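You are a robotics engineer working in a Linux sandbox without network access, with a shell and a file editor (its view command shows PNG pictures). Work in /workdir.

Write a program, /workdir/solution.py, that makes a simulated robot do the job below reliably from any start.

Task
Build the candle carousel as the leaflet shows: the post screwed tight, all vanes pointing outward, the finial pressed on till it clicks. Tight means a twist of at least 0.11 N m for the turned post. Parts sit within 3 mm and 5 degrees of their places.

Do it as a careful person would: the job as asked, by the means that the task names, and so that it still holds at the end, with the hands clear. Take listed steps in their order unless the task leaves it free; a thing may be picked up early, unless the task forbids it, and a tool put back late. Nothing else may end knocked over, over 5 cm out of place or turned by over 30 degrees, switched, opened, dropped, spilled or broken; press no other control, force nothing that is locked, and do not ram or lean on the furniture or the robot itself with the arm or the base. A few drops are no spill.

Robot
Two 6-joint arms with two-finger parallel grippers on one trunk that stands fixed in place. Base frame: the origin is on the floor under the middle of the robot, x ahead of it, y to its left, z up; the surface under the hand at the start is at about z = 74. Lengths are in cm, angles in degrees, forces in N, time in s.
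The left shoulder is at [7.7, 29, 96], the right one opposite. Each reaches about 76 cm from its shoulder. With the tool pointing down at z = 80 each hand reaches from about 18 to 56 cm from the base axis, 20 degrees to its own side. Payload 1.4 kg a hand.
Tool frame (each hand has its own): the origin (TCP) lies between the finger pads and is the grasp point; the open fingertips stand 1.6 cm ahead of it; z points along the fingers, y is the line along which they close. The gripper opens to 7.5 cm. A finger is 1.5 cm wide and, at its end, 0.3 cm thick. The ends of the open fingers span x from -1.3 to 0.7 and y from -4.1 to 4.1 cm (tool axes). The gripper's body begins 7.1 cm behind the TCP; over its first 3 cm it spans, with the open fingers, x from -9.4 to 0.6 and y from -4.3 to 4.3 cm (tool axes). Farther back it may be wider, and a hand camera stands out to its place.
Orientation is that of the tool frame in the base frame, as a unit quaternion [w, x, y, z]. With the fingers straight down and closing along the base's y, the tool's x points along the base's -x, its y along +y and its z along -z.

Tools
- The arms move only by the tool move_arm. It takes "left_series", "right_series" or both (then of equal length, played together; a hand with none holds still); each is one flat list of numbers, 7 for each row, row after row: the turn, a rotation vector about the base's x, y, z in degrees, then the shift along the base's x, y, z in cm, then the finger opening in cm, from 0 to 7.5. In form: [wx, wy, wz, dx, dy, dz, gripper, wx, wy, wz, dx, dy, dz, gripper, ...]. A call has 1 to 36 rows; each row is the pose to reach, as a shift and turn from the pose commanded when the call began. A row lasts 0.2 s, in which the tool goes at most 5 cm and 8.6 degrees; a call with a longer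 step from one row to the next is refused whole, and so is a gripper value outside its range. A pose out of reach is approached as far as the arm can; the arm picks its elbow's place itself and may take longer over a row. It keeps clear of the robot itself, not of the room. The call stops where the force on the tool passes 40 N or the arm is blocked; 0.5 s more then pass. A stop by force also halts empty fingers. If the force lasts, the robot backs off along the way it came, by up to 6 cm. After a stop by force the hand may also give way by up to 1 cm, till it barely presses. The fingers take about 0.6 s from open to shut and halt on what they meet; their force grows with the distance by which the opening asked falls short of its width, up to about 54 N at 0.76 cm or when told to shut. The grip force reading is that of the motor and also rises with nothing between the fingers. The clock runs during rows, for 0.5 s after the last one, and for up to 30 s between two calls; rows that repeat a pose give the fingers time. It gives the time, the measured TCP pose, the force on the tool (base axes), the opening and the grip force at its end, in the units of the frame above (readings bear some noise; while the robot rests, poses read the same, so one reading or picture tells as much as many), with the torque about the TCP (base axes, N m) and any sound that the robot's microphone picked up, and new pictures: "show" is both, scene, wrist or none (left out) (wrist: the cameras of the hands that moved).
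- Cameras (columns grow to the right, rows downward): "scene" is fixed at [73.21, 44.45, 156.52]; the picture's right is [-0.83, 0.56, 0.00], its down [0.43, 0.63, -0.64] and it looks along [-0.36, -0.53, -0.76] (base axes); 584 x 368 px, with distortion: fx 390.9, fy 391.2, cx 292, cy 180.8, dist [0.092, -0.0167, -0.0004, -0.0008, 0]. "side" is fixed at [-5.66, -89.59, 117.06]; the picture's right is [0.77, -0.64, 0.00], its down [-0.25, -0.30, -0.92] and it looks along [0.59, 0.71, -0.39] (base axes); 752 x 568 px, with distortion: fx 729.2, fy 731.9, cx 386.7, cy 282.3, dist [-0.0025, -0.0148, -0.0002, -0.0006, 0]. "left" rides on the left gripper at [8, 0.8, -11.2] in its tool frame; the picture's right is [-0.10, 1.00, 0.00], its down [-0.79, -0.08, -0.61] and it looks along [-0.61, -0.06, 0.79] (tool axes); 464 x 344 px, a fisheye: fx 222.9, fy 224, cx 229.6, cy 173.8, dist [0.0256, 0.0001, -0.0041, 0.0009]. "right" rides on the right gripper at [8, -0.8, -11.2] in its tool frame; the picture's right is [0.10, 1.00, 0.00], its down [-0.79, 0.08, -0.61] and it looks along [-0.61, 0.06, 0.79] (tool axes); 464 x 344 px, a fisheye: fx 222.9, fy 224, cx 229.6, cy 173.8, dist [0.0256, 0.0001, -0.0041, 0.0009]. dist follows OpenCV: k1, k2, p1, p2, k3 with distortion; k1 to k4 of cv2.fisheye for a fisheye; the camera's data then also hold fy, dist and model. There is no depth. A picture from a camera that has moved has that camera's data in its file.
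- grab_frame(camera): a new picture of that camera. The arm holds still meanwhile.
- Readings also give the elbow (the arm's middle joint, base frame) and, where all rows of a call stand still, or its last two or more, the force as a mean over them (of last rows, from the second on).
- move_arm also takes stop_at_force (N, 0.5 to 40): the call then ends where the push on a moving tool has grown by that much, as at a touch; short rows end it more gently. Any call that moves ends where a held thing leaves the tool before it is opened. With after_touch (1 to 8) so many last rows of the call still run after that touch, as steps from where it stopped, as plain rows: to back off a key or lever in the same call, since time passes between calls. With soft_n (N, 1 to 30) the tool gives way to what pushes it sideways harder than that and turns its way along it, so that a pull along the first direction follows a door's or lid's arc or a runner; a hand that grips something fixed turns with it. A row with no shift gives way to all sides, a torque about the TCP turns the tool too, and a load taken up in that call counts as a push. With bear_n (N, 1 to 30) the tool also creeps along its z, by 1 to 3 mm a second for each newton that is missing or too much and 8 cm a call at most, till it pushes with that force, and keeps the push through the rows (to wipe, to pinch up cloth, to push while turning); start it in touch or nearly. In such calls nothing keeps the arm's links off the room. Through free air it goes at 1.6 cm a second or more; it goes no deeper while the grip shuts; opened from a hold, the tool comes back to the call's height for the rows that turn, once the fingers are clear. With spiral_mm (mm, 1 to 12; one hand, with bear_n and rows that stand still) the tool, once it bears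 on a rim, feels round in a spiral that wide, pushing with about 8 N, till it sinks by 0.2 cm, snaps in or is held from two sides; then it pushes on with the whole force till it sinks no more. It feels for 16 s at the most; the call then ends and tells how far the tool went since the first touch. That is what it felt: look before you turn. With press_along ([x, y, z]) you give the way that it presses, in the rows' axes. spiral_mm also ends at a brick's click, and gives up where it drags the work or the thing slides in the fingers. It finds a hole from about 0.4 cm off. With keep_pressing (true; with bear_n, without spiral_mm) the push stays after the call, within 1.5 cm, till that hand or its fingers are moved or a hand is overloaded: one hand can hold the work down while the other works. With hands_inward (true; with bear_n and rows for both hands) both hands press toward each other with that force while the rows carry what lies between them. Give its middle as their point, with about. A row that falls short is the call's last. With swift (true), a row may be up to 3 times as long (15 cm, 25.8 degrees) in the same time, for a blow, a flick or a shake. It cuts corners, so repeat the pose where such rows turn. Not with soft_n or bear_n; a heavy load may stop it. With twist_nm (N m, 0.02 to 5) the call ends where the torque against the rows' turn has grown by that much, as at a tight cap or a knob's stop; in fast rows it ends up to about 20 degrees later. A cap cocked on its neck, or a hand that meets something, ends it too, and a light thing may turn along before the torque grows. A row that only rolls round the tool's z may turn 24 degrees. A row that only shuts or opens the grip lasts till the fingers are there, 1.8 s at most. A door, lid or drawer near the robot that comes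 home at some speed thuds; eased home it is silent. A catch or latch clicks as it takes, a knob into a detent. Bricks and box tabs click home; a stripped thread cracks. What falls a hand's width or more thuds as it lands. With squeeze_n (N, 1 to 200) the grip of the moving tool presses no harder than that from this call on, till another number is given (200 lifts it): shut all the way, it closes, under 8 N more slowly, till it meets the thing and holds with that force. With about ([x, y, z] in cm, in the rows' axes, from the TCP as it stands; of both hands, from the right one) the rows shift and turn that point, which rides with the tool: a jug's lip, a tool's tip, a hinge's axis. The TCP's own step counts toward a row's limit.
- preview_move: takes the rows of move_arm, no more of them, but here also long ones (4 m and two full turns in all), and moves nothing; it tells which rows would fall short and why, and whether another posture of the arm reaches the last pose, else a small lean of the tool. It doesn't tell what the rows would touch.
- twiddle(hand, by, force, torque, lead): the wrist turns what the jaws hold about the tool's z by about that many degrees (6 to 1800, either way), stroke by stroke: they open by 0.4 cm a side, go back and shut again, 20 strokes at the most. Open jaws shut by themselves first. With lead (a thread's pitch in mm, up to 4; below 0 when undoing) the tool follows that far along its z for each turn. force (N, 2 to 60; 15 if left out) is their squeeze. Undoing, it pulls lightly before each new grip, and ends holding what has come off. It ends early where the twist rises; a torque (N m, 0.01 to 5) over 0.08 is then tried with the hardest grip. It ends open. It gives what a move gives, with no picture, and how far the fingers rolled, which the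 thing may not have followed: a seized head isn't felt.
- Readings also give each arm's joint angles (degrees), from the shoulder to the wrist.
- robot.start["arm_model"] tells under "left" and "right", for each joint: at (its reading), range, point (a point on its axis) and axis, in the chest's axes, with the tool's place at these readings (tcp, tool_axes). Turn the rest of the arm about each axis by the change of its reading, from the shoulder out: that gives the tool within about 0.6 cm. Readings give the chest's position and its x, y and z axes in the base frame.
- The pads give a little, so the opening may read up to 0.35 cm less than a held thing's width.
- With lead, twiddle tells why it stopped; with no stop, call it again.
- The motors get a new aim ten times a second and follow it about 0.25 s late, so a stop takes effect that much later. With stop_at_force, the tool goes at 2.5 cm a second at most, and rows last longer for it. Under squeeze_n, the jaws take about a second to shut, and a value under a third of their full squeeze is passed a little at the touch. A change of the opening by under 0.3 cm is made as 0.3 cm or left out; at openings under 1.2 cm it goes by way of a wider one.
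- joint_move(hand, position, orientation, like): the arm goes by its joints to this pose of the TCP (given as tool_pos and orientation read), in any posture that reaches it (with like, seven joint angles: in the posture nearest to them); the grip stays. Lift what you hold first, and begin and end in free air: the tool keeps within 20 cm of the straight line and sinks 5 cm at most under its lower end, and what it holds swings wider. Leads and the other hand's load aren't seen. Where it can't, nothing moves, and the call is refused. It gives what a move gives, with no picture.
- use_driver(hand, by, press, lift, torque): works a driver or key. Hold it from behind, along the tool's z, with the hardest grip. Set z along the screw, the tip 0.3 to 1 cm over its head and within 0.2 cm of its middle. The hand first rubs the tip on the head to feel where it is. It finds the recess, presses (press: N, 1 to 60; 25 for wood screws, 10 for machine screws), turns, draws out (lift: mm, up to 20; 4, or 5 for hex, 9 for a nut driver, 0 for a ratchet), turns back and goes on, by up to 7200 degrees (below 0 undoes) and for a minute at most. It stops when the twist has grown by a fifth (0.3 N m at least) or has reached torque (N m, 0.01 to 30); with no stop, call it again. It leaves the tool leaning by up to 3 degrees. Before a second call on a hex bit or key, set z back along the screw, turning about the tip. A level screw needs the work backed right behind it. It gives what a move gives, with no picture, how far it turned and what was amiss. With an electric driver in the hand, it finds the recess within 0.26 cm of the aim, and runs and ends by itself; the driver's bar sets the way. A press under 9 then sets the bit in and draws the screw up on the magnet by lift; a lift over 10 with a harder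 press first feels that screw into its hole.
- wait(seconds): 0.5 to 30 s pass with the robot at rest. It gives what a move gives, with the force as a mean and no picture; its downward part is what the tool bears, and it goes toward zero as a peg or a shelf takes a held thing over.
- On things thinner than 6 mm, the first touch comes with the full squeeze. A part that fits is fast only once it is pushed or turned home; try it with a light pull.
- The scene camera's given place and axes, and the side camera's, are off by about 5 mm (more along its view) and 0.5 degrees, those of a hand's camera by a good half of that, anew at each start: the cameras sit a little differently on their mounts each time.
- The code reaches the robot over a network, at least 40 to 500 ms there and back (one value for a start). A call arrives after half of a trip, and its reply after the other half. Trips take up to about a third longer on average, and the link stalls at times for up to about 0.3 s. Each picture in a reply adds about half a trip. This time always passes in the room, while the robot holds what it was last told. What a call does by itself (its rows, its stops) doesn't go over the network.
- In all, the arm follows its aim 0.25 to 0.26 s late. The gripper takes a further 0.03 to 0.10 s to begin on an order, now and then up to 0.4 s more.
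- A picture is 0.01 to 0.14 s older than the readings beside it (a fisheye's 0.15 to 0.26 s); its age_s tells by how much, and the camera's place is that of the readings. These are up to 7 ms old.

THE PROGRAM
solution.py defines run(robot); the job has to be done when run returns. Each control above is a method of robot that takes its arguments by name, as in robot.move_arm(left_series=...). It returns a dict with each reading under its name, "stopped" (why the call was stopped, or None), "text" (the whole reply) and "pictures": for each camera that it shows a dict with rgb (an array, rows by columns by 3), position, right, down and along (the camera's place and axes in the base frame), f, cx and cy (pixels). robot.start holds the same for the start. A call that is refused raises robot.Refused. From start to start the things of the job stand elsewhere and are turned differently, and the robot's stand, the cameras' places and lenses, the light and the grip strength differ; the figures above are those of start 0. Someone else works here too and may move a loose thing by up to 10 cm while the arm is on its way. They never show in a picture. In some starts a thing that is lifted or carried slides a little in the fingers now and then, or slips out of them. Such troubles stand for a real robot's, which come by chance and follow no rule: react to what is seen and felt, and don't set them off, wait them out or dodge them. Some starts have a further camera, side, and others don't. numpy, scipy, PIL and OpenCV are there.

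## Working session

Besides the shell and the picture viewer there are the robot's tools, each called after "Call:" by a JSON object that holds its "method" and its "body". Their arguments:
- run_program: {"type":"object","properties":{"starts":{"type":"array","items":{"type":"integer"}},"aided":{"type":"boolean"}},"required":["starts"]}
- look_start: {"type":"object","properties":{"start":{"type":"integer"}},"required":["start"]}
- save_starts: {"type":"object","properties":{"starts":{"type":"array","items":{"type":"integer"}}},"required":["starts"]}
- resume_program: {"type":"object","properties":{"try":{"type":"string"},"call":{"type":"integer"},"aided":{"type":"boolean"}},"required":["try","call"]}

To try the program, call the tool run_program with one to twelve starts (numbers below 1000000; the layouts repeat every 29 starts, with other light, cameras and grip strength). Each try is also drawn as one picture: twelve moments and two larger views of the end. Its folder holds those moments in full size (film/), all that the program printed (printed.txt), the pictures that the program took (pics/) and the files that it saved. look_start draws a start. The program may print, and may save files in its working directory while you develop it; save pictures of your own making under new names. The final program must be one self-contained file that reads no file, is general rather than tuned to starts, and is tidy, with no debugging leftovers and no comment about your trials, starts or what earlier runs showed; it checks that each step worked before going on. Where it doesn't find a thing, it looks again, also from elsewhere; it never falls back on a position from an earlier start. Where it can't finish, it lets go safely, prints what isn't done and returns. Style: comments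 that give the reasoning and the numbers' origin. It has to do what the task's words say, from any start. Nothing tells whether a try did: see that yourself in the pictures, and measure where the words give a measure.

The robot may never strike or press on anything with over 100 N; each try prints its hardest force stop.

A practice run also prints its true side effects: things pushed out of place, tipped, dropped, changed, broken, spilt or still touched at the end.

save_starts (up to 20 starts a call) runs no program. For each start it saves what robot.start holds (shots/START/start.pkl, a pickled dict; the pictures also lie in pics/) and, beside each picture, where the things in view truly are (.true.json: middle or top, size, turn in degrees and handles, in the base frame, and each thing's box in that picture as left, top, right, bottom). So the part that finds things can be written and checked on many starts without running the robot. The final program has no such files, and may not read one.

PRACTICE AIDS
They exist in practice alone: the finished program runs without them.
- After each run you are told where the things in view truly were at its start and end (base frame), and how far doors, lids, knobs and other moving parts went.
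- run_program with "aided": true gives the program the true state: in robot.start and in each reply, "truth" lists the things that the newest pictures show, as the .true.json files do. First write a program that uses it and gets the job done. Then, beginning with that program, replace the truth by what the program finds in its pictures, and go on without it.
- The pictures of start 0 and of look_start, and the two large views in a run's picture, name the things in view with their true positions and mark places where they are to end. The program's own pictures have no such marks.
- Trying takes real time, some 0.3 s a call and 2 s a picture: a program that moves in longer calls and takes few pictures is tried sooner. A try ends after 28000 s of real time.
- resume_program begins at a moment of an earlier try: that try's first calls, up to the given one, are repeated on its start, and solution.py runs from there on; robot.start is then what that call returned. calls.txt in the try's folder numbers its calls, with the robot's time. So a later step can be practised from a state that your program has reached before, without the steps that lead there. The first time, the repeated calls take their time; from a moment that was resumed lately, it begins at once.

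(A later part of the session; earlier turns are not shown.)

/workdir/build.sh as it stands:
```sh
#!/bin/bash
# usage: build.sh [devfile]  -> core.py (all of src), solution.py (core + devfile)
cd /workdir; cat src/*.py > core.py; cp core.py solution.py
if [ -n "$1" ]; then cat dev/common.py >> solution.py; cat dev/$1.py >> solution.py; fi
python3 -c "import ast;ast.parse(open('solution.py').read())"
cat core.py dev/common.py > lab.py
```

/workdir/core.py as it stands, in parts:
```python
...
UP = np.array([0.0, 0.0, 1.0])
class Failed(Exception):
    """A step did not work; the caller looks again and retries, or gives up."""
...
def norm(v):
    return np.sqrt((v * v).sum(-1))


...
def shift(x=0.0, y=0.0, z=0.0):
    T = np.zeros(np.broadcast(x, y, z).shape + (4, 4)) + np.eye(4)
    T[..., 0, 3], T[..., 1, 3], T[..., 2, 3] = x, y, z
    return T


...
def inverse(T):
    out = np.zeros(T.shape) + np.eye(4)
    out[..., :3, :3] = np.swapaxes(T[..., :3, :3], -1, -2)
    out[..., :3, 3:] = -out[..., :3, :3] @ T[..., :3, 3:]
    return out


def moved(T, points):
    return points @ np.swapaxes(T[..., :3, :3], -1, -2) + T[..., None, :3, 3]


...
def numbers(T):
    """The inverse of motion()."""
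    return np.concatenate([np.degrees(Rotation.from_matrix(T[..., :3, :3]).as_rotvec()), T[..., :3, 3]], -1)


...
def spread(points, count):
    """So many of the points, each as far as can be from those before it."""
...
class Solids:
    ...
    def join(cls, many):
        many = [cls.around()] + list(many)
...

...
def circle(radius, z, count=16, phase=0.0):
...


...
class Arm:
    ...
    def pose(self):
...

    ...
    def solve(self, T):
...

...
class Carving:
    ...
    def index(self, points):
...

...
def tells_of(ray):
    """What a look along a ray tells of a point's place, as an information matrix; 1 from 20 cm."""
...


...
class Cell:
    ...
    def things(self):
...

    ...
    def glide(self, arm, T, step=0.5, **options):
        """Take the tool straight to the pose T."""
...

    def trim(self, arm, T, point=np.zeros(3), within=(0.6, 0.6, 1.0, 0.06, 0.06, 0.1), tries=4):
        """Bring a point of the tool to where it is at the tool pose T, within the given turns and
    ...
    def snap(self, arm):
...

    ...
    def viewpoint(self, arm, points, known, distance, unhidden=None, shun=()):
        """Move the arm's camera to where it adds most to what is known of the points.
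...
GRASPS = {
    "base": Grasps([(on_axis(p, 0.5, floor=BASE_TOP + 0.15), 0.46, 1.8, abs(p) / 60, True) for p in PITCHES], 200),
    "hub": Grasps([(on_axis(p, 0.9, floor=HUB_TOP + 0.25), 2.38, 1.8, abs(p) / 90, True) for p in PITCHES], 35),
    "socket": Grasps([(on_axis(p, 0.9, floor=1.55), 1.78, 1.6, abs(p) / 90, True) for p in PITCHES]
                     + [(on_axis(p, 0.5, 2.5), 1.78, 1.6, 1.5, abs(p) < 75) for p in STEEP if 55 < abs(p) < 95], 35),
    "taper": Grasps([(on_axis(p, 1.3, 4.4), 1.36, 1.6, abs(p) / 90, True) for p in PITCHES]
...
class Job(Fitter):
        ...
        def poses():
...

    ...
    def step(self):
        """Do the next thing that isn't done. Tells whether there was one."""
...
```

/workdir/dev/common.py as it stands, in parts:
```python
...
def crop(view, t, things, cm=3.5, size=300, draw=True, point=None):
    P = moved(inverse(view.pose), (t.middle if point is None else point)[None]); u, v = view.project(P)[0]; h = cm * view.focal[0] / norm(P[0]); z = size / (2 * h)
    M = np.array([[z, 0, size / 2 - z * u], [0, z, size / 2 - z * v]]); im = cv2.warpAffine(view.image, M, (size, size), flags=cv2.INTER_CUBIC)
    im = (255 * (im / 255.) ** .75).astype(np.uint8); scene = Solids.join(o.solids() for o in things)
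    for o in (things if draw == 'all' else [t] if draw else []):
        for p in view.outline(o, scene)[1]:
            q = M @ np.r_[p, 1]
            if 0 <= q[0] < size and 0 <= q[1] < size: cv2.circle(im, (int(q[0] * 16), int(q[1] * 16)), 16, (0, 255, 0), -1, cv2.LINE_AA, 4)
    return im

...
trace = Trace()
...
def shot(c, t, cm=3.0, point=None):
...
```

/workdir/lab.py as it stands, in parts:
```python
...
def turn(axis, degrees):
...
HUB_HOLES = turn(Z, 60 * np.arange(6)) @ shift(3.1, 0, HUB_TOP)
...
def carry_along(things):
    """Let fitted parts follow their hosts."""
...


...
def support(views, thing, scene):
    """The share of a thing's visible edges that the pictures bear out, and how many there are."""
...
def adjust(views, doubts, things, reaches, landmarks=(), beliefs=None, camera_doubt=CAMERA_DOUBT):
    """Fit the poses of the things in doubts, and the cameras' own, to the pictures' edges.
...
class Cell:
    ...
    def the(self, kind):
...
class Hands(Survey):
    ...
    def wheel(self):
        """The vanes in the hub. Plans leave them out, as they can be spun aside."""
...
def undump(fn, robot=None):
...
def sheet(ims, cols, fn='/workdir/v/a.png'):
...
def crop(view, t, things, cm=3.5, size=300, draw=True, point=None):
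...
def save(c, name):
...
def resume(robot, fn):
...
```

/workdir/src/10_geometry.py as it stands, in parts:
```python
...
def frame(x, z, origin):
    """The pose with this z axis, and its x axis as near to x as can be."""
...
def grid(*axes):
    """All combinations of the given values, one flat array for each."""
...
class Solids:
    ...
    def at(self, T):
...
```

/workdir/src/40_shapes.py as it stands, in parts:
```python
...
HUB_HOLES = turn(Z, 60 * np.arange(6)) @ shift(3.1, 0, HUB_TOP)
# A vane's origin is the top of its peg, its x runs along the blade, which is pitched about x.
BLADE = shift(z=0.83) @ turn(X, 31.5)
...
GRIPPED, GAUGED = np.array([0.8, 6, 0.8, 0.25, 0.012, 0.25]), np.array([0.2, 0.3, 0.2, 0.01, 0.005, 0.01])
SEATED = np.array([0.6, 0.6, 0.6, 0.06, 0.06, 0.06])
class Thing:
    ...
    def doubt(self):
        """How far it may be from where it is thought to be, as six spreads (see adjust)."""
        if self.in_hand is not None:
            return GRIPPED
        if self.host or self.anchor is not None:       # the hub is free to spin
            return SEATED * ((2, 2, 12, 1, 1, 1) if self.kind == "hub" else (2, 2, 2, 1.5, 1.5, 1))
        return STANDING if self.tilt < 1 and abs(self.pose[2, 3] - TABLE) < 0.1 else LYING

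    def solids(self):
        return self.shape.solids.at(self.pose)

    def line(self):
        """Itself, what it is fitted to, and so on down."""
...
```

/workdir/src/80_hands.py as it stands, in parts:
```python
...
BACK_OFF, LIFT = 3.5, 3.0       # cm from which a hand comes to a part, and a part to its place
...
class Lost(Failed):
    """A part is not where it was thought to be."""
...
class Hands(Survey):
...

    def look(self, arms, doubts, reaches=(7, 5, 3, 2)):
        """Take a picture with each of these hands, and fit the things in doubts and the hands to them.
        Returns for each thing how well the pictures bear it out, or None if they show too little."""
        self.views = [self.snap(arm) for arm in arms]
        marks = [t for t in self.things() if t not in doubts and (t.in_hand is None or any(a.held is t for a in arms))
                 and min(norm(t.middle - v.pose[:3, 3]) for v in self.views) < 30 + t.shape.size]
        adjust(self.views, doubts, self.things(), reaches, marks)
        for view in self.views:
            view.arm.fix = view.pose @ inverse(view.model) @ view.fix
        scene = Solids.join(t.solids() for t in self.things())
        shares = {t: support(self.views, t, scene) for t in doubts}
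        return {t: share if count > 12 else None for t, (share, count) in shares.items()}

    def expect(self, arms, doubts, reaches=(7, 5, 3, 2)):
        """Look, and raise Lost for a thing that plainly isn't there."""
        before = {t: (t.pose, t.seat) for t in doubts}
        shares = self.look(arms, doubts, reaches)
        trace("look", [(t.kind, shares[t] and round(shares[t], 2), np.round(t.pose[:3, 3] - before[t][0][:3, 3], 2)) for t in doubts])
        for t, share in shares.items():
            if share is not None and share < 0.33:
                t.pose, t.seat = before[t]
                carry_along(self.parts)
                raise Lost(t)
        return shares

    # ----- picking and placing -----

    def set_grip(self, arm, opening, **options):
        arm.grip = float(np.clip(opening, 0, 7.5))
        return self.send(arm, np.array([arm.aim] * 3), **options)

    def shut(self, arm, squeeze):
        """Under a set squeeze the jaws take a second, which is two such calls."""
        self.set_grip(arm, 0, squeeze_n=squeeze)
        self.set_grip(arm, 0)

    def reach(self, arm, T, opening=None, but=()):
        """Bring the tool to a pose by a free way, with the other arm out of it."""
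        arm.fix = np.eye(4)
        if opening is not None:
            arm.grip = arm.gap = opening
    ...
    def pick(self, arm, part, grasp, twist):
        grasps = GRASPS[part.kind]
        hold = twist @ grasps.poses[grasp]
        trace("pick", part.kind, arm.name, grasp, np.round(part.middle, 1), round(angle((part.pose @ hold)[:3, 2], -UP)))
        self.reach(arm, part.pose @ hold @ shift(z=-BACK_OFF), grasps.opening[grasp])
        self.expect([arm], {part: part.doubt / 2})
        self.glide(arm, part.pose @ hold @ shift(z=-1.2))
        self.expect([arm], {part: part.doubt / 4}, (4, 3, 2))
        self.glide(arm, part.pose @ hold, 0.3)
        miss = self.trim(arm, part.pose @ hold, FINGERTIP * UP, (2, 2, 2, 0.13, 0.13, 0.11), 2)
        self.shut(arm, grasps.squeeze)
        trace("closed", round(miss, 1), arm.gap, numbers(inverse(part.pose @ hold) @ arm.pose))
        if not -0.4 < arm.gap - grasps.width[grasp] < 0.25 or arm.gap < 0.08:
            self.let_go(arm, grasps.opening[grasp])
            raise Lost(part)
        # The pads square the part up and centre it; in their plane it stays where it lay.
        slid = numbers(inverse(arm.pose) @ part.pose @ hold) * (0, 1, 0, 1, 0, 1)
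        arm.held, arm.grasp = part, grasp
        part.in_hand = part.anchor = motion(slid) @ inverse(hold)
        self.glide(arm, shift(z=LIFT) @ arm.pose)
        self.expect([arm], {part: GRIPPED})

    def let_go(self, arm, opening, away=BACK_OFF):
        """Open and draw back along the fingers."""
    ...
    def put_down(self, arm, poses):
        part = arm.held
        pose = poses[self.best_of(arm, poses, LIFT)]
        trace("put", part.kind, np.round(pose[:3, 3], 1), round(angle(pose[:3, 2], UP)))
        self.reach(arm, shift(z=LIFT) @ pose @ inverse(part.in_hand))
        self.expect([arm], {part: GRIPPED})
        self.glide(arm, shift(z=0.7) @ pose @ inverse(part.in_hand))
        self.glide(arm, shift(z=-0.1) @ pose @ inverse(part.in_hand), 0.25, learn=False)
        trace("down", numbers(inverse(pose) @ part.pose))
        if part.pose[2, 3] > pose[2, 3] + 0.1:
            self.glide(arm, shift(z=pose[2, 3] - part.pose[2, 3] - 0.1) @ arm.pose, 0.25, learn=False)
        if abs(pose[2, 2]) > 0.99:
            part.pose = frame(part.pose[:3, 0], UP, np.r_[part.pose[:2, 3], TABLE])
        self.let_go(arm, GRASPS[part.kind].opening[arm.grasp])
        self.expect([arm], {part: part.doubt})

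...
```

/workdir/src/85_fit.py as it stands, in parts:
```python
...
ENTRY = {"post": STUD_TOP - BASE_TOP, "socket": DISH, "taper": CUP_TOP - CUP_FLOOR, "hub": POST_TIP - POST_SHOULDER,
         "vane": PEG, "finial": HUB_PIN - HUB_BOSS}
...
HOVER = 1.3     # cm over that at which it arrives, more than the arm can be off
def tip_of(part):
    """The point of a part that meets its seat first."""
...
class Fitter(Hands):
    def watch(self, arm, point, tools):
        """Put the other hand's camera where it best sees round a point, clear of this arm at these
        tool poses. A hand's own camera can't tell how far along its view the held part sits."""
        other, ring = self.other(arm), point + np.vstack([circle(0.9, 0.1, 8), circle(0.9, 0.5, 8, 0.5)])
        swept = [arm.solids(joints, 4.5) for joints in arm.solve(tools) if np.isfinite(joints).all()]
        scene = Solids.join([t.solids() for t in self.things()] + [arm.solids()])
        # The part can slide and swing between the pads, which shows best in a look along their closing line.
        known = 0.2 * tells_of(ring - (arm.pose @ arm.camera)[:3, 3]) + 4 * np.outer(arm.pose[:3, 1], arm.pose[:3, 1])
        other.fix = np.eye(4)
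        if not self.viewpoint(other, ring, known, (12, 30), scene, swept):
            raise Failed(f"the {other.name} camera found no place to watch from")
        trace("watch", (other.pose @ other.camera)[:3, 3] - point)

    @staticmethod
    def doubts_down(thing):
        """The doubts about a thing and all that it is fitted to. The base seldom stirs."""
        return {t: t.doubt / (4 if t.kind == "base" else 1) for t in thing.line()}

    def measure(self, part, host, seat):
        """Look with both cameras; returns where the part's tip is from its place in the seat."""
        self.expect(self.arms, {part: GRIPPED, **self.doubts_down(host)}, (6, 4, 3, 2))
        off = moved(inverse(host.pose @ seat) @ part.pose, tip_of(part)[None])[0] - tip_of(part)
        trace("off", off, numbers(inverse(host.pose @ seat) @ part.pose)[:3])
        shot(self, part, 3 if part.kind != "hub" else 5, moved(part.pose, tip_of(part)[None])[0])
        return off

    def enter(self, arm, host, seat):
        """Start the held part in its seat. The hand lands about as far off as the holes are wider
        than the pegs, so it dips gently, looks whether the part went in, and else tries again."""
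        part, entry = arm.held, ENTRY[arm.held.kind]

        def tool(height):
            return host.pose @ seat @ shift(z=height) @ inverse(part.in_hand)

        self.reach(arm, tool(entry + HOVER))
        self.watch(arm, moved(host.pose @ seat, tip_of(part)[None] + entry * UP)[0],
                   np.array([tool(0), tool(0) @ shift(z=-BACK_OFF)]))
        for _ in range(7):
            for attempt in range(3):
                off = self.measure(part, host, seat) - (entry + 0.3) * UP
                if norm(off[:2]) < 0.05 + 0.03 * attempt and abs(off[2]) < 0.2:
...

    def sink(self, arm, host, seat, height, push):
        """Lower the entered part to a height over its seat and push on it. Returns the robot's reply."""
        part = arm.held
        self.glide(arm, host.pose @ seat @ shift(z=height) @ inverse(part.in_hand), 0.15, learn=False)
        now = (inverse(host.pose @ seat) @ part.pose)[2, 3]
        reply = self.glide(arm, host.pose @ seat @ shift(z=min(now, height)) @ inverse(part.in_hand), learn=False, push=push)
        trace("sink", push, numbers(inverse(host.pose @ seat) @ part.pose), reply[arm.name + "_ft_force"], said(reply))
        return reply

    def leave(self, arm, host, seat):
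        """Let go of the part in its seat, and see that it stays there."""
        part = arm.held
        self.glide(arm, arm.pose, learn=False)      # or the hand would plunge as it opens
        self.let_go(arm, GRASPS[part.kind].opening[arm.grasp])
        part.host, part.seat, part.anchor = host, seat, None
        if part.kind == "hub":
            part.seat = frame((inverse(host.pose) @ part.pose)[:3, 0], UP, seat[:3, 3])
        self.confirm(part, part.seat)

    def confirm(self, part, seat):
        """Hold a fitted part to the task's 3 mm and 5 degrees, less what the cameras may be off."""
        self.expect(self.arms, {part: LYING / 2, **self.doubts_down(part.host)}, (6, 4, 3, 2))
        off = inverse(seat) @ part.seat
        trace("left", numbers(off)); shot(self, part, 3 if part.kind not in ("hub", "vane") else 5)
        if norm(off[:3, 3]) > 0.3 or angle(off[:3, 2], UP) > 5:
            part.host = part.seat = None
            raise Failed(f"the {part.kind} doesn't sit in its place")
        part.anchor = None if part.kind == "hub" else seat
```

View /workdir/v/a.png

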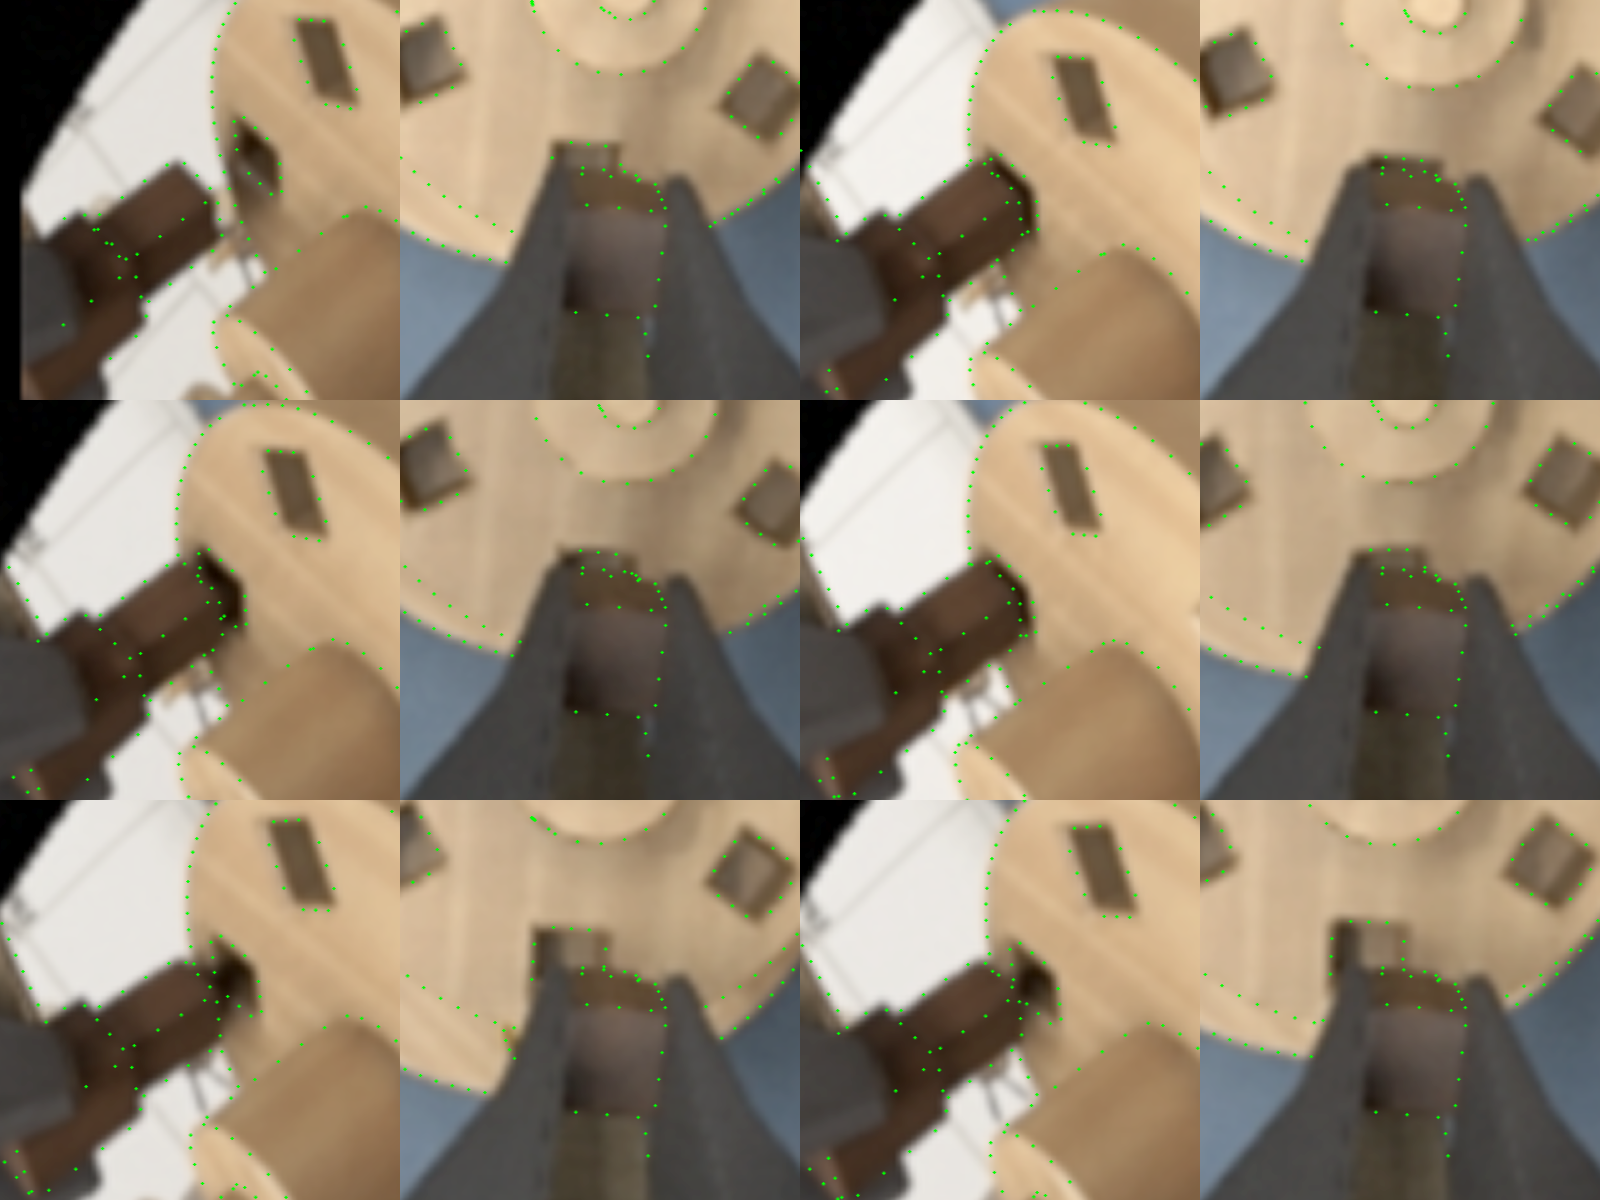

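```bash
cd /workdir; python - <<'E'
p='src/85_fit.py'; s=open(p).read()
a=s.index("    def watch("); b=s.index("    def sink(")
new='''    def watch(self, arm, point, tools):
        """Put the other hand's camera where it best sees round a point and the held part, clear of this
        arm at these tool poses. A hand's own camera can't tell how far along its view the part sits."""
        other, part = self.other(arm), arm.held
        points = np.vstack([point + circle(0.9, 0.1, 8), point + circle(0.9, 0.6, 8, 0.5),
                            moved(part.pose, spread(part.shape.halo, 10))])
        swept = [arm.solids(joints, 4.5) for joints in arm.solve(tools) if np.isfinite(joints).all()]
        scene = Solids.join([t.solids() for t in self.things()] + [arm.solids()])
        # The part can slide and swing between the pads, which shows best in a look along their closing line.
        known = 0.2 * tells_of(points - (arm.pose @ arm.camera)[:3, 3]) + 4 * np.outer(arm.pose[:3, 1], arm.pose[:3, 1])
        other.fix = np.eye(4)
        if not self.viewpoint(other, points, known, (12, 30), scene, swept):
            raise Failed(f"the {other.name} camera found no place to watch from")
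        trace("watch", (other.pose @ other.camera)[:3, 3] - point)

    @staticmethod
    def doubts_down(thing):
        """The doubts about a thing and all that it is fitted to. The base seldom stirs."""
        return {t: t.doubt / (4 if t.kind == "base" else 1) for t in thing.line()}

    def measure(self, part, host, seat, doubt=GAUGED):
        """Look with both cameras; returns where the part's tip is from its place in the seat."""
        self.expect(self.arms, {part: doubt, **self.doubts_down(host)}, (6, 4, 3, 2, 2))
        off = moved(inverse(host.pose @ seat) @ part.pose, tip_of(part)[None])[0] - tip_of(part)
        trace("off", off, numbers(inverse(host.pose @ seat) @ part.pose)[:3], "grip", numbers(part.in_hand @ inverse(part.anchor)))
        shot(self, part, 3 if part.kind != "hub" else 5, moved(part.pose, tip_of(part)[None])[0])
        return off

    def enter(self, arm, host, seat):
        """Start the held part in its seat. The hand lands about as far off as the holes are wider
        than the pegs, so it dips gently, looks whether the part went in, and else tries again."""
        part, entry = arm.held, ENTRY[arm.held.kind]

        def tool(height):
            return host.pose @ seat @ shift(z=height) @ inverse(part.in_hand)

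        self.reach(arm, tool(entry + HOVER))
        self.watch(arm, moved(host.pose @ seat, tip_of(part)[None] + entry * UP)[0],
                   np.array([tool(0), tool(0) @ shift(z=-BACK_OFF)]))
        for _ in range(7):
            # Up here the part's outline stands clear of the seat's, so this is where the grip is gauged.
            self.measure(part, host, seat, part.doubt)
            part.anchor = part.in_hand
            self.glide(arm, tool(entry + 0.35), 0.3)
            for attempt in range(4):
                trace("trim", self.trim(arm, tool(entry + 0.35), moved(part.in_hand, tip_of(part)[None])[0],
                                        (1, 1, 1.5, 0.04, 0.04, 0.15), 3))
                off = self.measure(part, host, seat) - (entry + 0.35) * UP
                if norm(off[:2]) < 0.06 + 0.025 * attempt and abs(off[2]) < 0.25:
                    break
            self.glide(arm, tool(entry - 0.5), 0.15, learn=False)
            off = self.measure(part, host, seat)
            if off[2] < entry - 0.2 and norm(off[:2]) < 0.3:
                return
            self.glide(arm, tool(entry + HOVER), 0.3)
        raise Failed(f"the {part.kind} did not find its hole")

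'''
s=s[:a]+new+s[b:]; open(p,'w').write(s)
p='src/40_shapes.py'; s=open(p).read()
s=s.replace("""        if self.in_hand is not None:
            return GRIPPED
""","""        if self.in_hand is not None:       # the finial is round both ways, so the pads don't square it up
            return GRIPPED * ((8, 1, 8, 1, 2, 1) if self.kind == "finial" else 1)
""")
open(p,'w').write(s)
p='src/80_hands.py'; s=open(p).read()
s=s.replace("{part: GRIPPED}","{part: part.doubt}")
open(p,'w').write(s)
E
sed -i 's/cv2.circle(im, (int(q\[0\] \* 16), int(q\[1\] \* 16)), 16,/cv2.circle(im, (int(q[0] * 16), int(q[1] * 16)), 18,/' dev/common.py
./build.sh a8
```

```text
(no output)
```

Call:
{"method": "resume_program", "body": {"try": "023_start0", "call": 624, "aided": true}}

```text
start 0: the program ran to its end; ended at 1331 s after 82 calls; force stops 0; side effects: none; picture: runs/025_start0/film.png
truly, at the start (base frame, cm): round carousel base middle [52.4, -12.8, 75.5], turned -4.0 degrees; brass candle socket middle [62.7, 5.5, 75.6], turned 167.0 degrees; small red taper middle [45.4, 28.8, 78.0], turned -90.0 degrees; brass candle socket middle [30.1, -2.5, 75.6], turned 57.0 degrees; small red taper middle [45.4, 21.6, 78.0], turned -90.0 degrees; brass candle socket middle [40.7, 13.4, 75.6], turned -101.0 degrees; small red taper middle [45.4, 14.4, 78.0], turned -90.0 degrees; brass candle socket middle [30.1, -10.2, 75.6], turned 79.0 degrees; small red taper middle [45.4, 7.2, 78.0], turned -90.0 degrees; vane hub middle [53.3, -29.1, 76.4], turned -92.0 degrees; wooden vane middle [34.6, -17.0, 75.3], turned 81.0 degrees; wooden vane middle [33.6, -53.1, 75.8], turned -33.0 degrees; wooden vane middle [45.7, -45.8, 75.3], turned 100.0 degrees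; wooden vane middle [29.6, -32.0, 75.3], turned -76.0 degrees; wooden vane middle [58.4, -42.2, 75.3], turned -62.0 degrees; wooden vane middle [54.3, -58.1, 75.3], turned 164.0 degrees
truly, at the end (base frame, cm): round carousel base middle [35.6, -7.4, 75.5], turned 163.0 degrees; brass candle socket middle [29.2, -10.7, 76.3], turned 164.0 degrees; small red taper middle [29.2, -10.7, 79.6], turned -53.0 degrees; brass candle socket middle [42.0, -4.0, 76.3], turned 103.0 degrees; small red taper middle [42.0, -4.0, 79.6], turned -122.0 degrees; brass candle socket middle [32.3, -1.0, 76.3], turned 140.0 degrees; small red taper middle [39.0, -13.8, 79.6], turned -62.0 degrees; brass candle socket middle [39.0, -13.8, 76.3], turned 6.0 degrees; small red taper middle [32.2, -1.0, 79.6], turned -78.0 degrees; vane hub middle [35.7, -7.4, 92.5], turned -77.0 degrees; wooden vane middle [42.3, -9.5, 91.8], turned -17.0 degrees; wooden vane middle [37.2, -14.2, 91.8], turned -77.0 degrees; wooden vane middle [45.7, -45.8, 75.3], turned 100.0 degrees; wooden vane middle [29.6, -32.0, 75.3], turned -76.0 degrees; wooden vane middle [58.4, -42.2, 75.3], turned -62.0 degrees; wooden vane middle [54.3, -58.1, 75.3], turned 164.0 degrees
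FAILED the vane doesn't sit in its place
```

```bash
cd /workdir; cut -c1-260 runs/025_start0/trace.txt | sed 's/(\[/[/g; s/\])/]/g'
```

```text
[624 0s] pick vane right 4 [ 33.8 -53.3  75.8] 33
[626 5s] look [('vane', (0.87), [0.01, 0.01, 0.14])]
[628 6s] look [('vane', (0.79), [-0.02,  0.  , -0.01])]
[633 11s] closed 2.3 1.22 [-0.24  1.11 -0.21  0.29  0.    0.09]
[635 14s] look [('vane', (0.81), [ 0.02, -0.03,  0.01])]
[637 24s] watch [-20.47   5.5    2.74]
[639 25s] look [('vane', (0.71), [ 0.13,  0.06, -0.12]), ('hub', (0.73), [-0.02, -0.03,  0.02]), ('post', (0.79), [ 0.01, -0.02, -0.05]), ('base', (0.88), [-0.05, -0.02,  0.  ])]
[639 25s] off [0.05 0.01 2.25] [-0.52  0.83 -0.7 ] grip [ 0.27 -0.13  0.23 -0.09 -0.    0.13]
[643 31s] trim 0.8336888762745076
[645 32s] look [('vane', (0.69), [-0.03, -0.12, -0.1 ]), ('hub', (0.74), [-0.  , -0.03,  0.01]), ('post', (0.79), [ 0.01, -0.02,  0.  ]), ('base', (0.94), [-0.  , -0.01, -0.  ])]
[645 32s] off [ 0.05 -0.02  1.68] [-0.13 -0.19  0.16] grip [ 0.01  0.16  0.06 -0.   -0.    0.  ]
[648 37s] look [('vane', (0.74), [0.04, 0.09, 0.11]), ('hub', (0.74), [ 0.01,  0.01, -0.01]), ('post', (0.79), [ 0.01, -0.01, -0.  ]), ('base', (0.94), [ 0.01, -0.01, -0.  ])]
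[648 37s] off [-0.03 -0.    0.94] [ 0.06 -0.35 -0.52] grip [ 0.02 -0.1   0.09 -0.   -0.   -0.  ]
[648 37s] SAVED in_vane 648
[650 44s] sink 3 [-0.15 -0.06 -0.17  0.02 -0.07  0.03] [-2.3, -1.4, 7.1] 
[655 51s] look [('vane', (0.89), [0.02, 0.03, 0.03]), ('hub', (0.73), [ 0.02,  0.08, -0.01]), ('post', (0.78), [-0.02,  0.  ,  0.  ]), ('base', (0.85), [-0.02,  0.02, -0.  ])]
[655 51s] left [-1.27  2.93  0.16  0.04 -0.03  0.1 ]
[655 51s] SAVED s1 655
[655 51s] pick vane right 64 [ 42.4 -66.4  75.4] 22
[657 55s] look [('vane', (0.82), [-0.16, -0.07,  0.05])]
[659 57s] look [('vane', (0.81), [-0.01, -0.05, -0.02])]
[663 61s] closed 1.0 1.3 [ 0.47  0.15  0.46  0.1  -0.19  0.16]
[665 64s] look [('vane', (0.78), [-0.26, -0.19,  0.09])]
[668 79s] watch [-6.12 11.65  5.74]
[670 80s] look [('vane', (0.71), [ 0.14,  0.25, -0.14]), ('hub', (0.78), [-0.12, -0.05,  0.04]), ('post', (0.73), [-0.03, -0.1 ,  0.  ]), ('base', (0.89), [ 0.05, -0.07,  0.  ])]
[670 80s] off [-0.    0.37  2.41] [-0.41 -0.28 -1.29] grip [ 0.18  0.31  0.11  0.08 -0.    0.32]
[674 85s] trim 0.8718804006198511
[676 87s] look [('vane', (0.69), [ 0.04, -0.06, -0.02]), ('hub', (0.77), [ 0.02, -0.02, -0.01]), ('post', (0.76), [-0.04,  0.08, -0.01]), ('base', (0.88), [0., 0., 0.])]
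[676 87s] off [ 0.06 -0.04  1.69] [-0.06  0.38 -0.19] grip [ 0.05 -0.04 -0.06 -0.   -0.    0.  ]
[679 91s] trim 2.5739891051328456
[681 93s] look [('vane', (0.69), [-0.03,  0.03, -0.01]), ('hub', (0.8), [-0.01, -0.02, -0.  ]), ('post', (0.8), [-0.05, -0.02, -0.01]), ('base', (0.92), [-0.01, -0.02,  0.  ])]
[681 93s] off [0.08 0.   1.84] [ 0.29 -0.64  0.74] grip [ 0.05 -0.04 -0.06 -0.   -0.    0.  ]
[684 98s] look [('vane', (0.71), [ 0.07, -0.13,  0.  ]), ('hub', (0.7), [-0.03, -0.01, -0.  ]), ('post', (0.73), [ 0.01,  0.06, -0.01]), ('base', (0.91), [-0.01,  0.01, -0.  ])]
[684 98s] off [ 0.11 -0.07  1.25] [-0.27 -1.78 -1.37] grip [ 0.    0.09 -0.14 -0.   -0.   -0.  ]
[687 103s] look [('vane', (0.71), [-0.03,  0.  , -0.01]), ('hub', (0.79), [-0.02, -0.05, -0.02]), ('post', (0.68), [ 0.12, -0.1 , -0.01]), ('base', (0.92), [-0.01, -0.01, -0.  ])]
[687 103s] off [ 0.02 -0.02  2.4 ] [0.06 1.58 0.09] grip [-0.01  0.4  -0.21  0.    0.    0.01]
[691 108s] trim 1.5733829124648935
[693 109s] look [('vane', (0.7), [ 0.07, -0.02,  0.01]), ('hub', (0.75), [-0.  ,  0.04,  0.  ]), ('post', (0.75), [-0.02,  0.04,  0.  ]), ('base', (0.94), [ 0.01,  0.02, -0.  ])]
[693 109s] off [ 0.15 -0.01  1.67] [-0.11 -0.31  0.02] grip [ 0.02 -0.02 -0.1  -0.    0.   -0.  ]
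[694 111s] trim 0.4734674660847872
[696 112s] look [('vane', (0.69), [-0.04,  0.03, -0.04]), ('hub', (0.75), [ 0.01, -0.01, -0.  ]), ('post', (0.79), [ 0.  , -0.01, -0.  ]), ('base', (0.96), [ 0.03, -0.02,  0.  ])]
[696 112s] off [-0.03  0.04  1.74] [-0.01  0.81 -0.44] grip [ 0.04 -0.17 -0.05 -0.   -0.    0.  ]
[699 117s] look [('vane', (0.8), [ 0.03, -0.04,  0.03]), ('hub', (0.73), [ 0.01, -0.01, -0.01]), ('post', (0.8), [-0.04,  0.05,  0.  ]), ('base', (0.94), [-0.02,  0.02,  0.  ])]
[699 117s] off [ 0.04 -0.01  0.95] [-0.27 -0.23  0.84] grip [-0.03 -0.11 -0.07 -0.01 -0.   -0.  ]
[699 117s] SAVED in_vane 699
[701 124s] sink 3 [-0.22 -0.18 -0.46  0.1  -0.04 -0.09] [6.5, -1.5, 3.1] 
[706 131s] look [('vane', (0.52), [-0.2 ,  0.21,  0.13]), ('hub', (0.76), [-0.02, -0.  ,  0.03]), ('post', (0.82), [-0.01,  0.11,  0.01]), ('base', (0.9), [-0.,  0., -0.])]
[706 131s] left [-3.77  2.84 -8.71 -0.23  0.25  0.17]
[706 131s] FAILED the vane doesn't sit in its place
[706 131s] SAVED failed 706
```

View /workdir/runs/025_start0/shots.png

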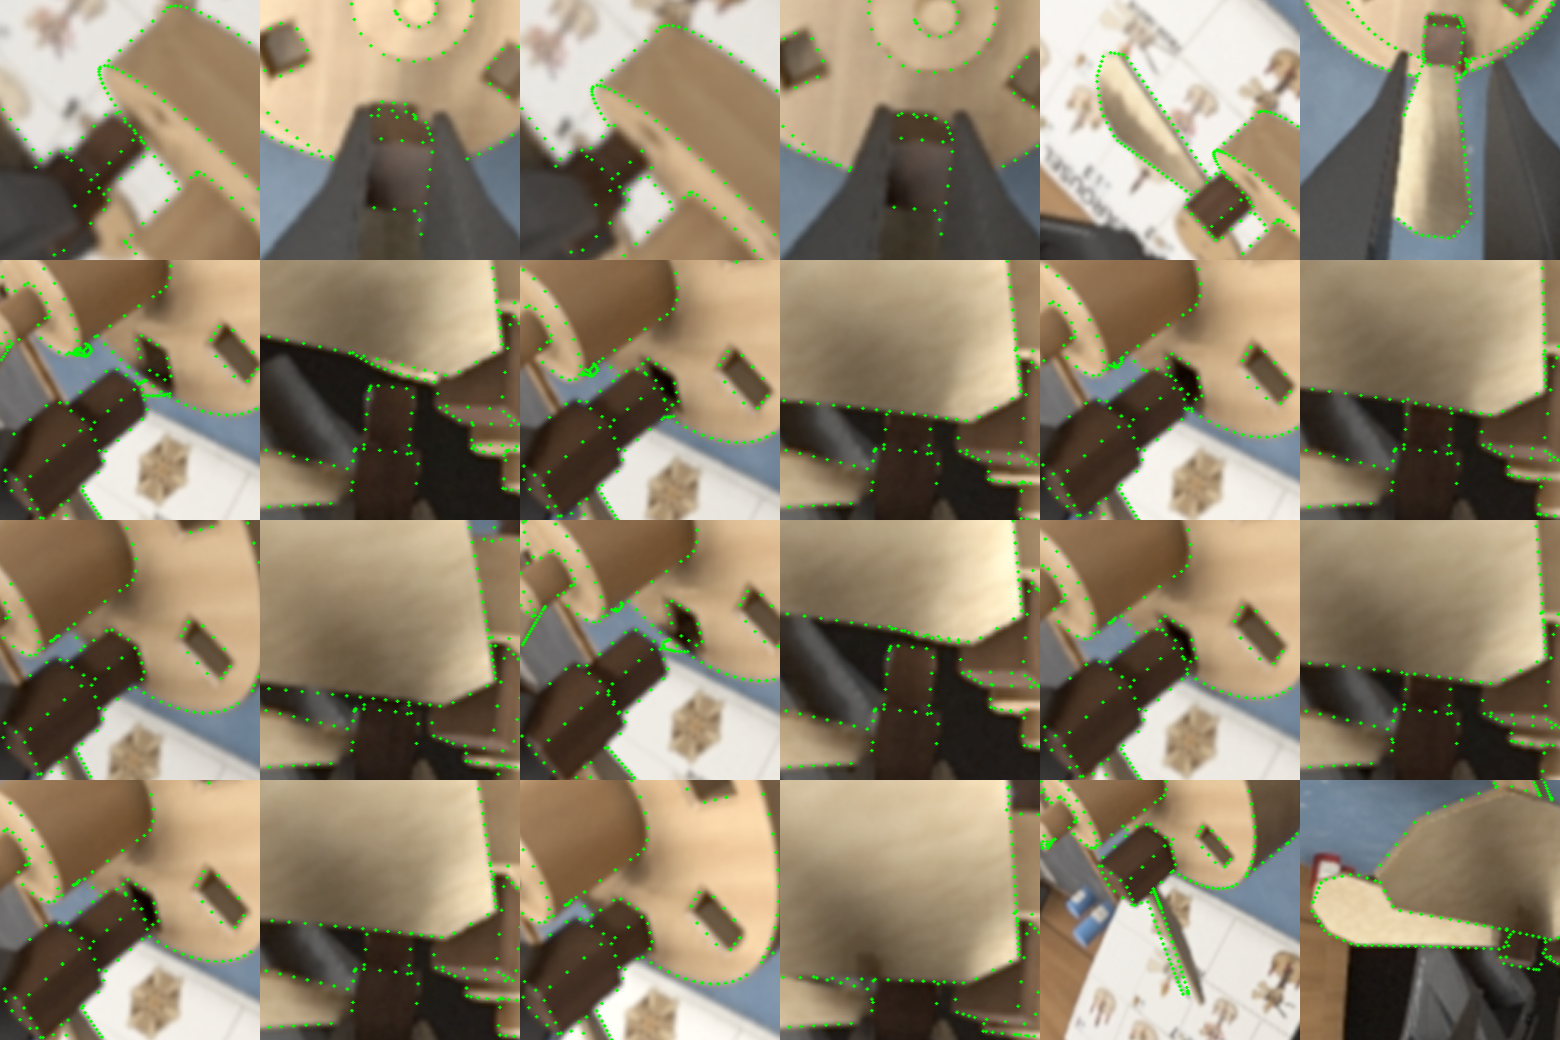

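```bash
cd /workdir; cat > t42.py <<'E'
from lab import *
ims=[]
for n,yaw in ((655,0),(706,0),(706,4),(706,-4),(706,8)):
    c=undump(f'runs/025_start0/m/{n}.pkl'); hub=c.the('hub')
    p=c.wheel()[-1] if n==655 else [t for t in c.wheel() if t.anchor is None][0]
    seat=HUB_HOLES[np.argmin(norm(HUB_HOLES[:,:3,3]-p.seat[:3,3]))]
    p.seat=p.anchor=seat; hub.seat=hub.seat@turn(Z,yaw); carry_along(c.parts); h0=hub.pose
    for v in c.views: v.slip=v.slip*0
    d={**{t:t.doubt for t in c.wheel()},**c.doubts_down(hub)}
    t0=time.time()
    adjust(c.views,d,c.things(),(14,9,6),[t for t in c.things() if t not in d])
    d[p]=np.array([3,3,3,.1,.1,.4])
    adjust(c.views,d,c.things(),(5,3,2),[t for t in c.things() if t not in d])
    sc=Solids.join(t.solids() for t in c.things())
    print(n,yaw,round(time.time()-t0,2),numbers(inverse(seat)@p.seat),[np.round(support([v],p,sc),2) for v in c.views],'hub',numbers(inverse(h0)@hub.pose),np.round(support(c.views,hub,sc),2))
    if yaw in(0,8):
      for v in c.views: ims.append(crop(v,p,c.things(),7,500,'all'))
sheet(ims,3)
E
OMP_NUM_THREADS=1 python t42.py
```

```text
655 0 0.21 [-1.19  2.76  0.16  0.05 -0.03  0.12] [array([ 0.9, 81. ]), array([ 0.85, 64.2 ])] hub [ 0.15  0.02  0.04  0.01 -0.01 -0.01] [  0.75 299.4 ]
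706 0 0.16 [-3.27  2.74  0.11  0.02  0.03  0.12] [array([ 0.71, 79.4 ]), array([ 0.92, 59.  ])] hub [ 0.44  0.09  0.38 -0.02 -0.03 -0.  ] [  0.81 188.  ]
706 4 0.16 [-3.33  2.69  0.22  0.02  0.03  0.12] [array([ 0.7, 80.4]), array([ 0.93, 59.  ])] hub [ 0.47  0.08 -3.6  -0.02 -0.03 -0.  ] [  0.81 188.  ]
706 -4 0.16 [ 2.14  2.21 -4.72 -0.04  0.21  0.11] [array([ 0.59, 76.8 ]), array([ 0.66, 59.6 ])] hub [0.56 0.28 3.56 0.   0.03 0.  ] [  0.8 187.2]
706 8 0.16 [-3.12  2.47  0.03  0.01  0.01  0.09] [array([ 0.69, 80.4 ]), array([ 0.88, 52.  ])] hub [ 0.42  0.26 -6.92 -0.03 -0.03 -0.  ] [  0.8 194.2]
```

View /workdir/v/a.png

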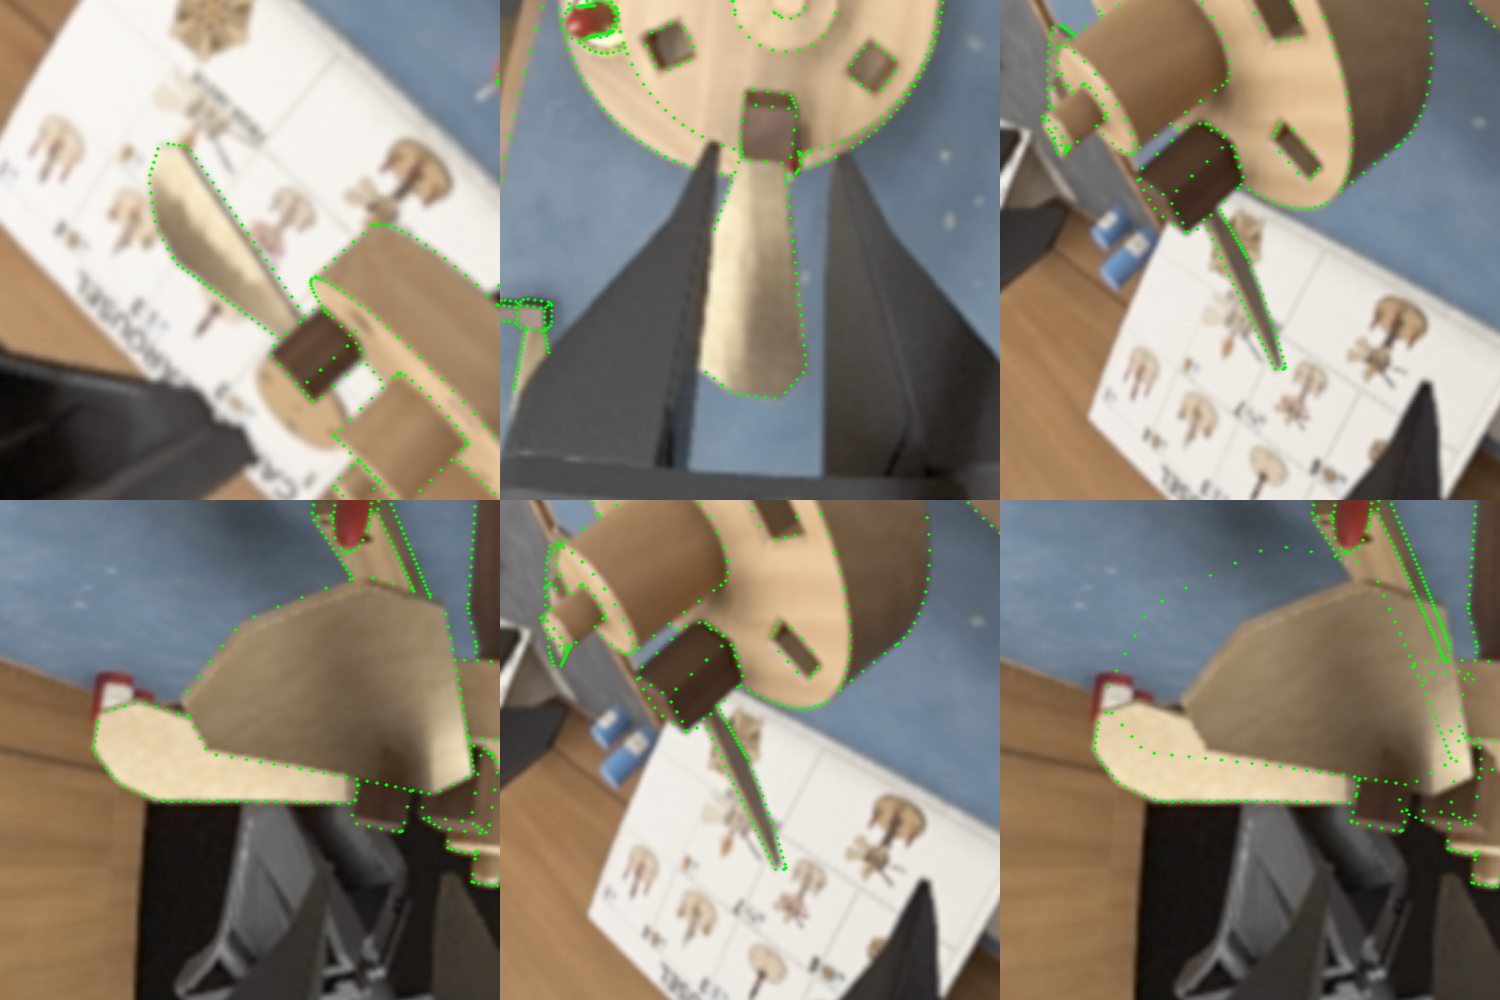

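```bash
cd /workdir; python - <<'E'
p='src/80_hands.py'; s=open(p).read()
a=s.index("    def look(self"); b=s.index("    # ----- picking and placing")
new='''    def look(self, arms, doubts, reaches=(7, 5, 3, 2)):
        """Take a picture with each of these hands, and fit the things in doubts and the hands to them.
        Returns for each thing how well the pictures bear it out, or None if they show too little."""
        self.views = views = [self.snap(arm) for arm in arms]
        marks = [t for t in self.things() if t not in doubts and (t.in_hand is None or any(a.held is t for a in arms))
                 and min(norm(t.middle - v.pose[:3, 3]) for v in views) < 30 + t.shape.size]

        def state():
            return [(v, "slip", v.slip) for v in views] + [(t, name, getattr(t, name)) for t in self.parts
                                                           for name in ("pose", "seat", "in_hand", "anchor")]

        def fitted(start, doubts, reaches):
            for entry in start:
                setattr(*entry)
            adjust(views, doubts, self.things(), reaches, marks)
            scene = Solids.join(t.solids() for t in self.things())
            shares = {t: support(views, t, scene) for t in doubts}
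            worth = sum(share * min(count, 60) for share, count in shares.values())
            return worth, {t: share if count > 12 else None for t, (share, count) in shares.items()}, state()

        before = state()
        worth, shares, after = fitted(before, doubts, reaches)
        worst = min(doubts, key=lambda t: shares[t] or 1)
        if (shares[worst] or 1) < 0.55:     # it may have spun, slid or been nudged beyond the fit's reach
            loose = {**doubts, worst: worst.doubt}
            best = max((fitted(before + change, loose, (9, 6, 3, 2)) for change in worst.other_guesses()),
                       key=lambda result: result[0], default=(0,))
            trace("guessed", worst.kind, round(shares[worst], 2), round(worth), round(best[0]))
            if best[0] > worth + 5:
                worth, shares, after = best
        fitted(after, doubts, ())
        for view in views:
            view.arm.fix = view.pose @ inverse(view.model) @ view.fix
        return shares

    def expect(self, arms, doubts, reaches=(7, 5, 3, 2)):
        """Look, and raise Lost for a thing that plainly isn't there."""
        before = {t: (t.pose, t.seat) for t in doubts}
        shares = self.look(arms, doubts, reaches)
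        trace("look", " ".join(f"{t.kind} {shares[t] and round(shares[t], 2)} {np.round(t.pose[:3, 3] - before[t][0][:3, 3], 2)}" for t in doubts))
        for t, share in shares.items():
            if share is not None and share < 0.33:
                t.pose, t.seat = before[t]
                carry_along(self.parts)
                raise Lost(t)
        return shares

'''
s=s[:a]+new+s[b:]; open(p,'w').write(s)

p='src/40_shapes.py'; s=open(p).read()
s=s.replace('''        if self.host or self.anchor is not None:       # the hub is free to spin
            return SEATED * ((2, 2, 12, 1, 1, 1) if self.kind == "hub" else (2, 2, 2, 1.5, 1.5, 1))
''','''        if self.host or self.anchor is not None:       # the hub is free to spin, and vanes rattle
            return SEATED * {"hub": (2, 2, 12, 1, 1, 1), "vane": (3, 3, 3, 2, 2, 2)}.get(self.kind, (2, 2, 2, 1.5, 1.5, 1))
''')
s=s.replace('''    def solids(self):
        return self.shape.solids.at(self.pose)
''','''    def other_guesses(self):
        """Where else it may have got to, each as a list of (thing, attribute, value)."""
        if self.in_hand is not None:        # swung about the pads' middle, or slid between them
            slid = [shift(x, 0, 1 + z) @ turn(Y, swing) @ shift(z=-1) @ self.in_hand for swing in (0, 12, -12, 25, -25)
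                    for x, z in ((0, 0), (0.5, 0), (-0.5, 0), (0, 0.5), (0, 1.0))]
            return [[(self, "in_hand", T), (self, "anchor", T)] for T in slid]
        if self.host:
            return [[(hub, "seat", hub.seat @ turn(Z, spin))] for hub in self.line() if hub.kind == "hub"
                    for spin in (3, -3, 7, -7, 12, -12, 18, -18, 26, -26)]
        middle = shift(*self.middle)
        return [[(self, "pose", shift(x, y) @ middle @ turn(Z, yaw) @ inverse(middle) @ self.pose)]
                for x, y, yaw in zip(*grid((-1, 0, 1), (-1, 0, 1), (-12, 12))) if self.anchor is None]

    def solids(self):
        return self.shape.solids.at(self.pose)
''')
s=s.replace("# A vane's origin","DROOP = shift(z=0.1) @ turn(Y, 2.7)     # how a vane rests in its hole\n# A vane's origin")
open(p,'w').write(s)

p='src/85_fit.py'; s=open(p).read()
s=s.replace('''    @staticmethod
    def doubts_down(thing):
        """The doubts about a thing and all that it is fitted to. The base seldom stirs."""
        return {t: t.doubt / (4 if t.kind == "base" else 1) for t in thing.line()}
''','''    def doubts_down(self, thing):
        """The doubts about a thing, all that it is fitted to, and a hub's vanes. The base seldom stirs."""
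        return {t: t.doubt / (4 if t.kind == "base" else 1) for t in thing.line() + self.wheel() * (thing.kind == "hub")}
''')
a=s.index("    def leave(")
s=s[:a]+'''    def leave(self, arm, host, seat):
        """Let go of the part in its seat, and see that it stays there."""
        part = arm.held
        self.glide(arm, arm.pose, learn=False)      # or the hand would plunge as it opens
        self.let_go(arm, GRASPS[part.kind].opening[arm.grasp])
        if part.kind == "hub":
            seat = frame((inverse(host.pose) @ part.pose)[:3, 0], UP, seat[:3, 3])
        part.host = host
        part.seat = part.anchor = seat = seat @ DROOP if part.kind == "vane" else seat
        carry_along(self.parts)
        self.expect(self.arms, {**self.doubts_down(host), part: part.doubt * (1, 1, 1, 1, 1, 4)}, (14, 9, 6, 4, 2))
        off = inverse(seat) @ part.seat
        trace("left", numbers(off)); shot(self, part, 3 if part.kind not in ("hub", "vane") else 5)
        if part.kind == "hub":
            part.anchor = None
        if norm(off[:3, 3]) > 0.3:
            part.host = part.seat = part.anchor = None
            raise Failed(f"the {part.kind} doesn't sit in its place")
'''
open(p,'w').write(s)
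E
cat > dev/a8.py <<'E'
def run(robot):
    c=resume(robot,'025_start0/s1'); robot=c.robot
    try:
        k=0
        while c.step():
            k+=1; save(c,'s%d'%k)
    except Failed as e: trace('FAILED',e); print('FAILED',e); save(c,'failed')
E
./build.sh a8; grep -n "def grid" -A4 src/10_geometry.py
```

```text
92:def grid(*axes):
93-    """All combinations of the given values, one flat array for each."""
94-    return [a.ravel() for a in np.meshgrid(*axes, indexing="ij")]
95-
96-
```

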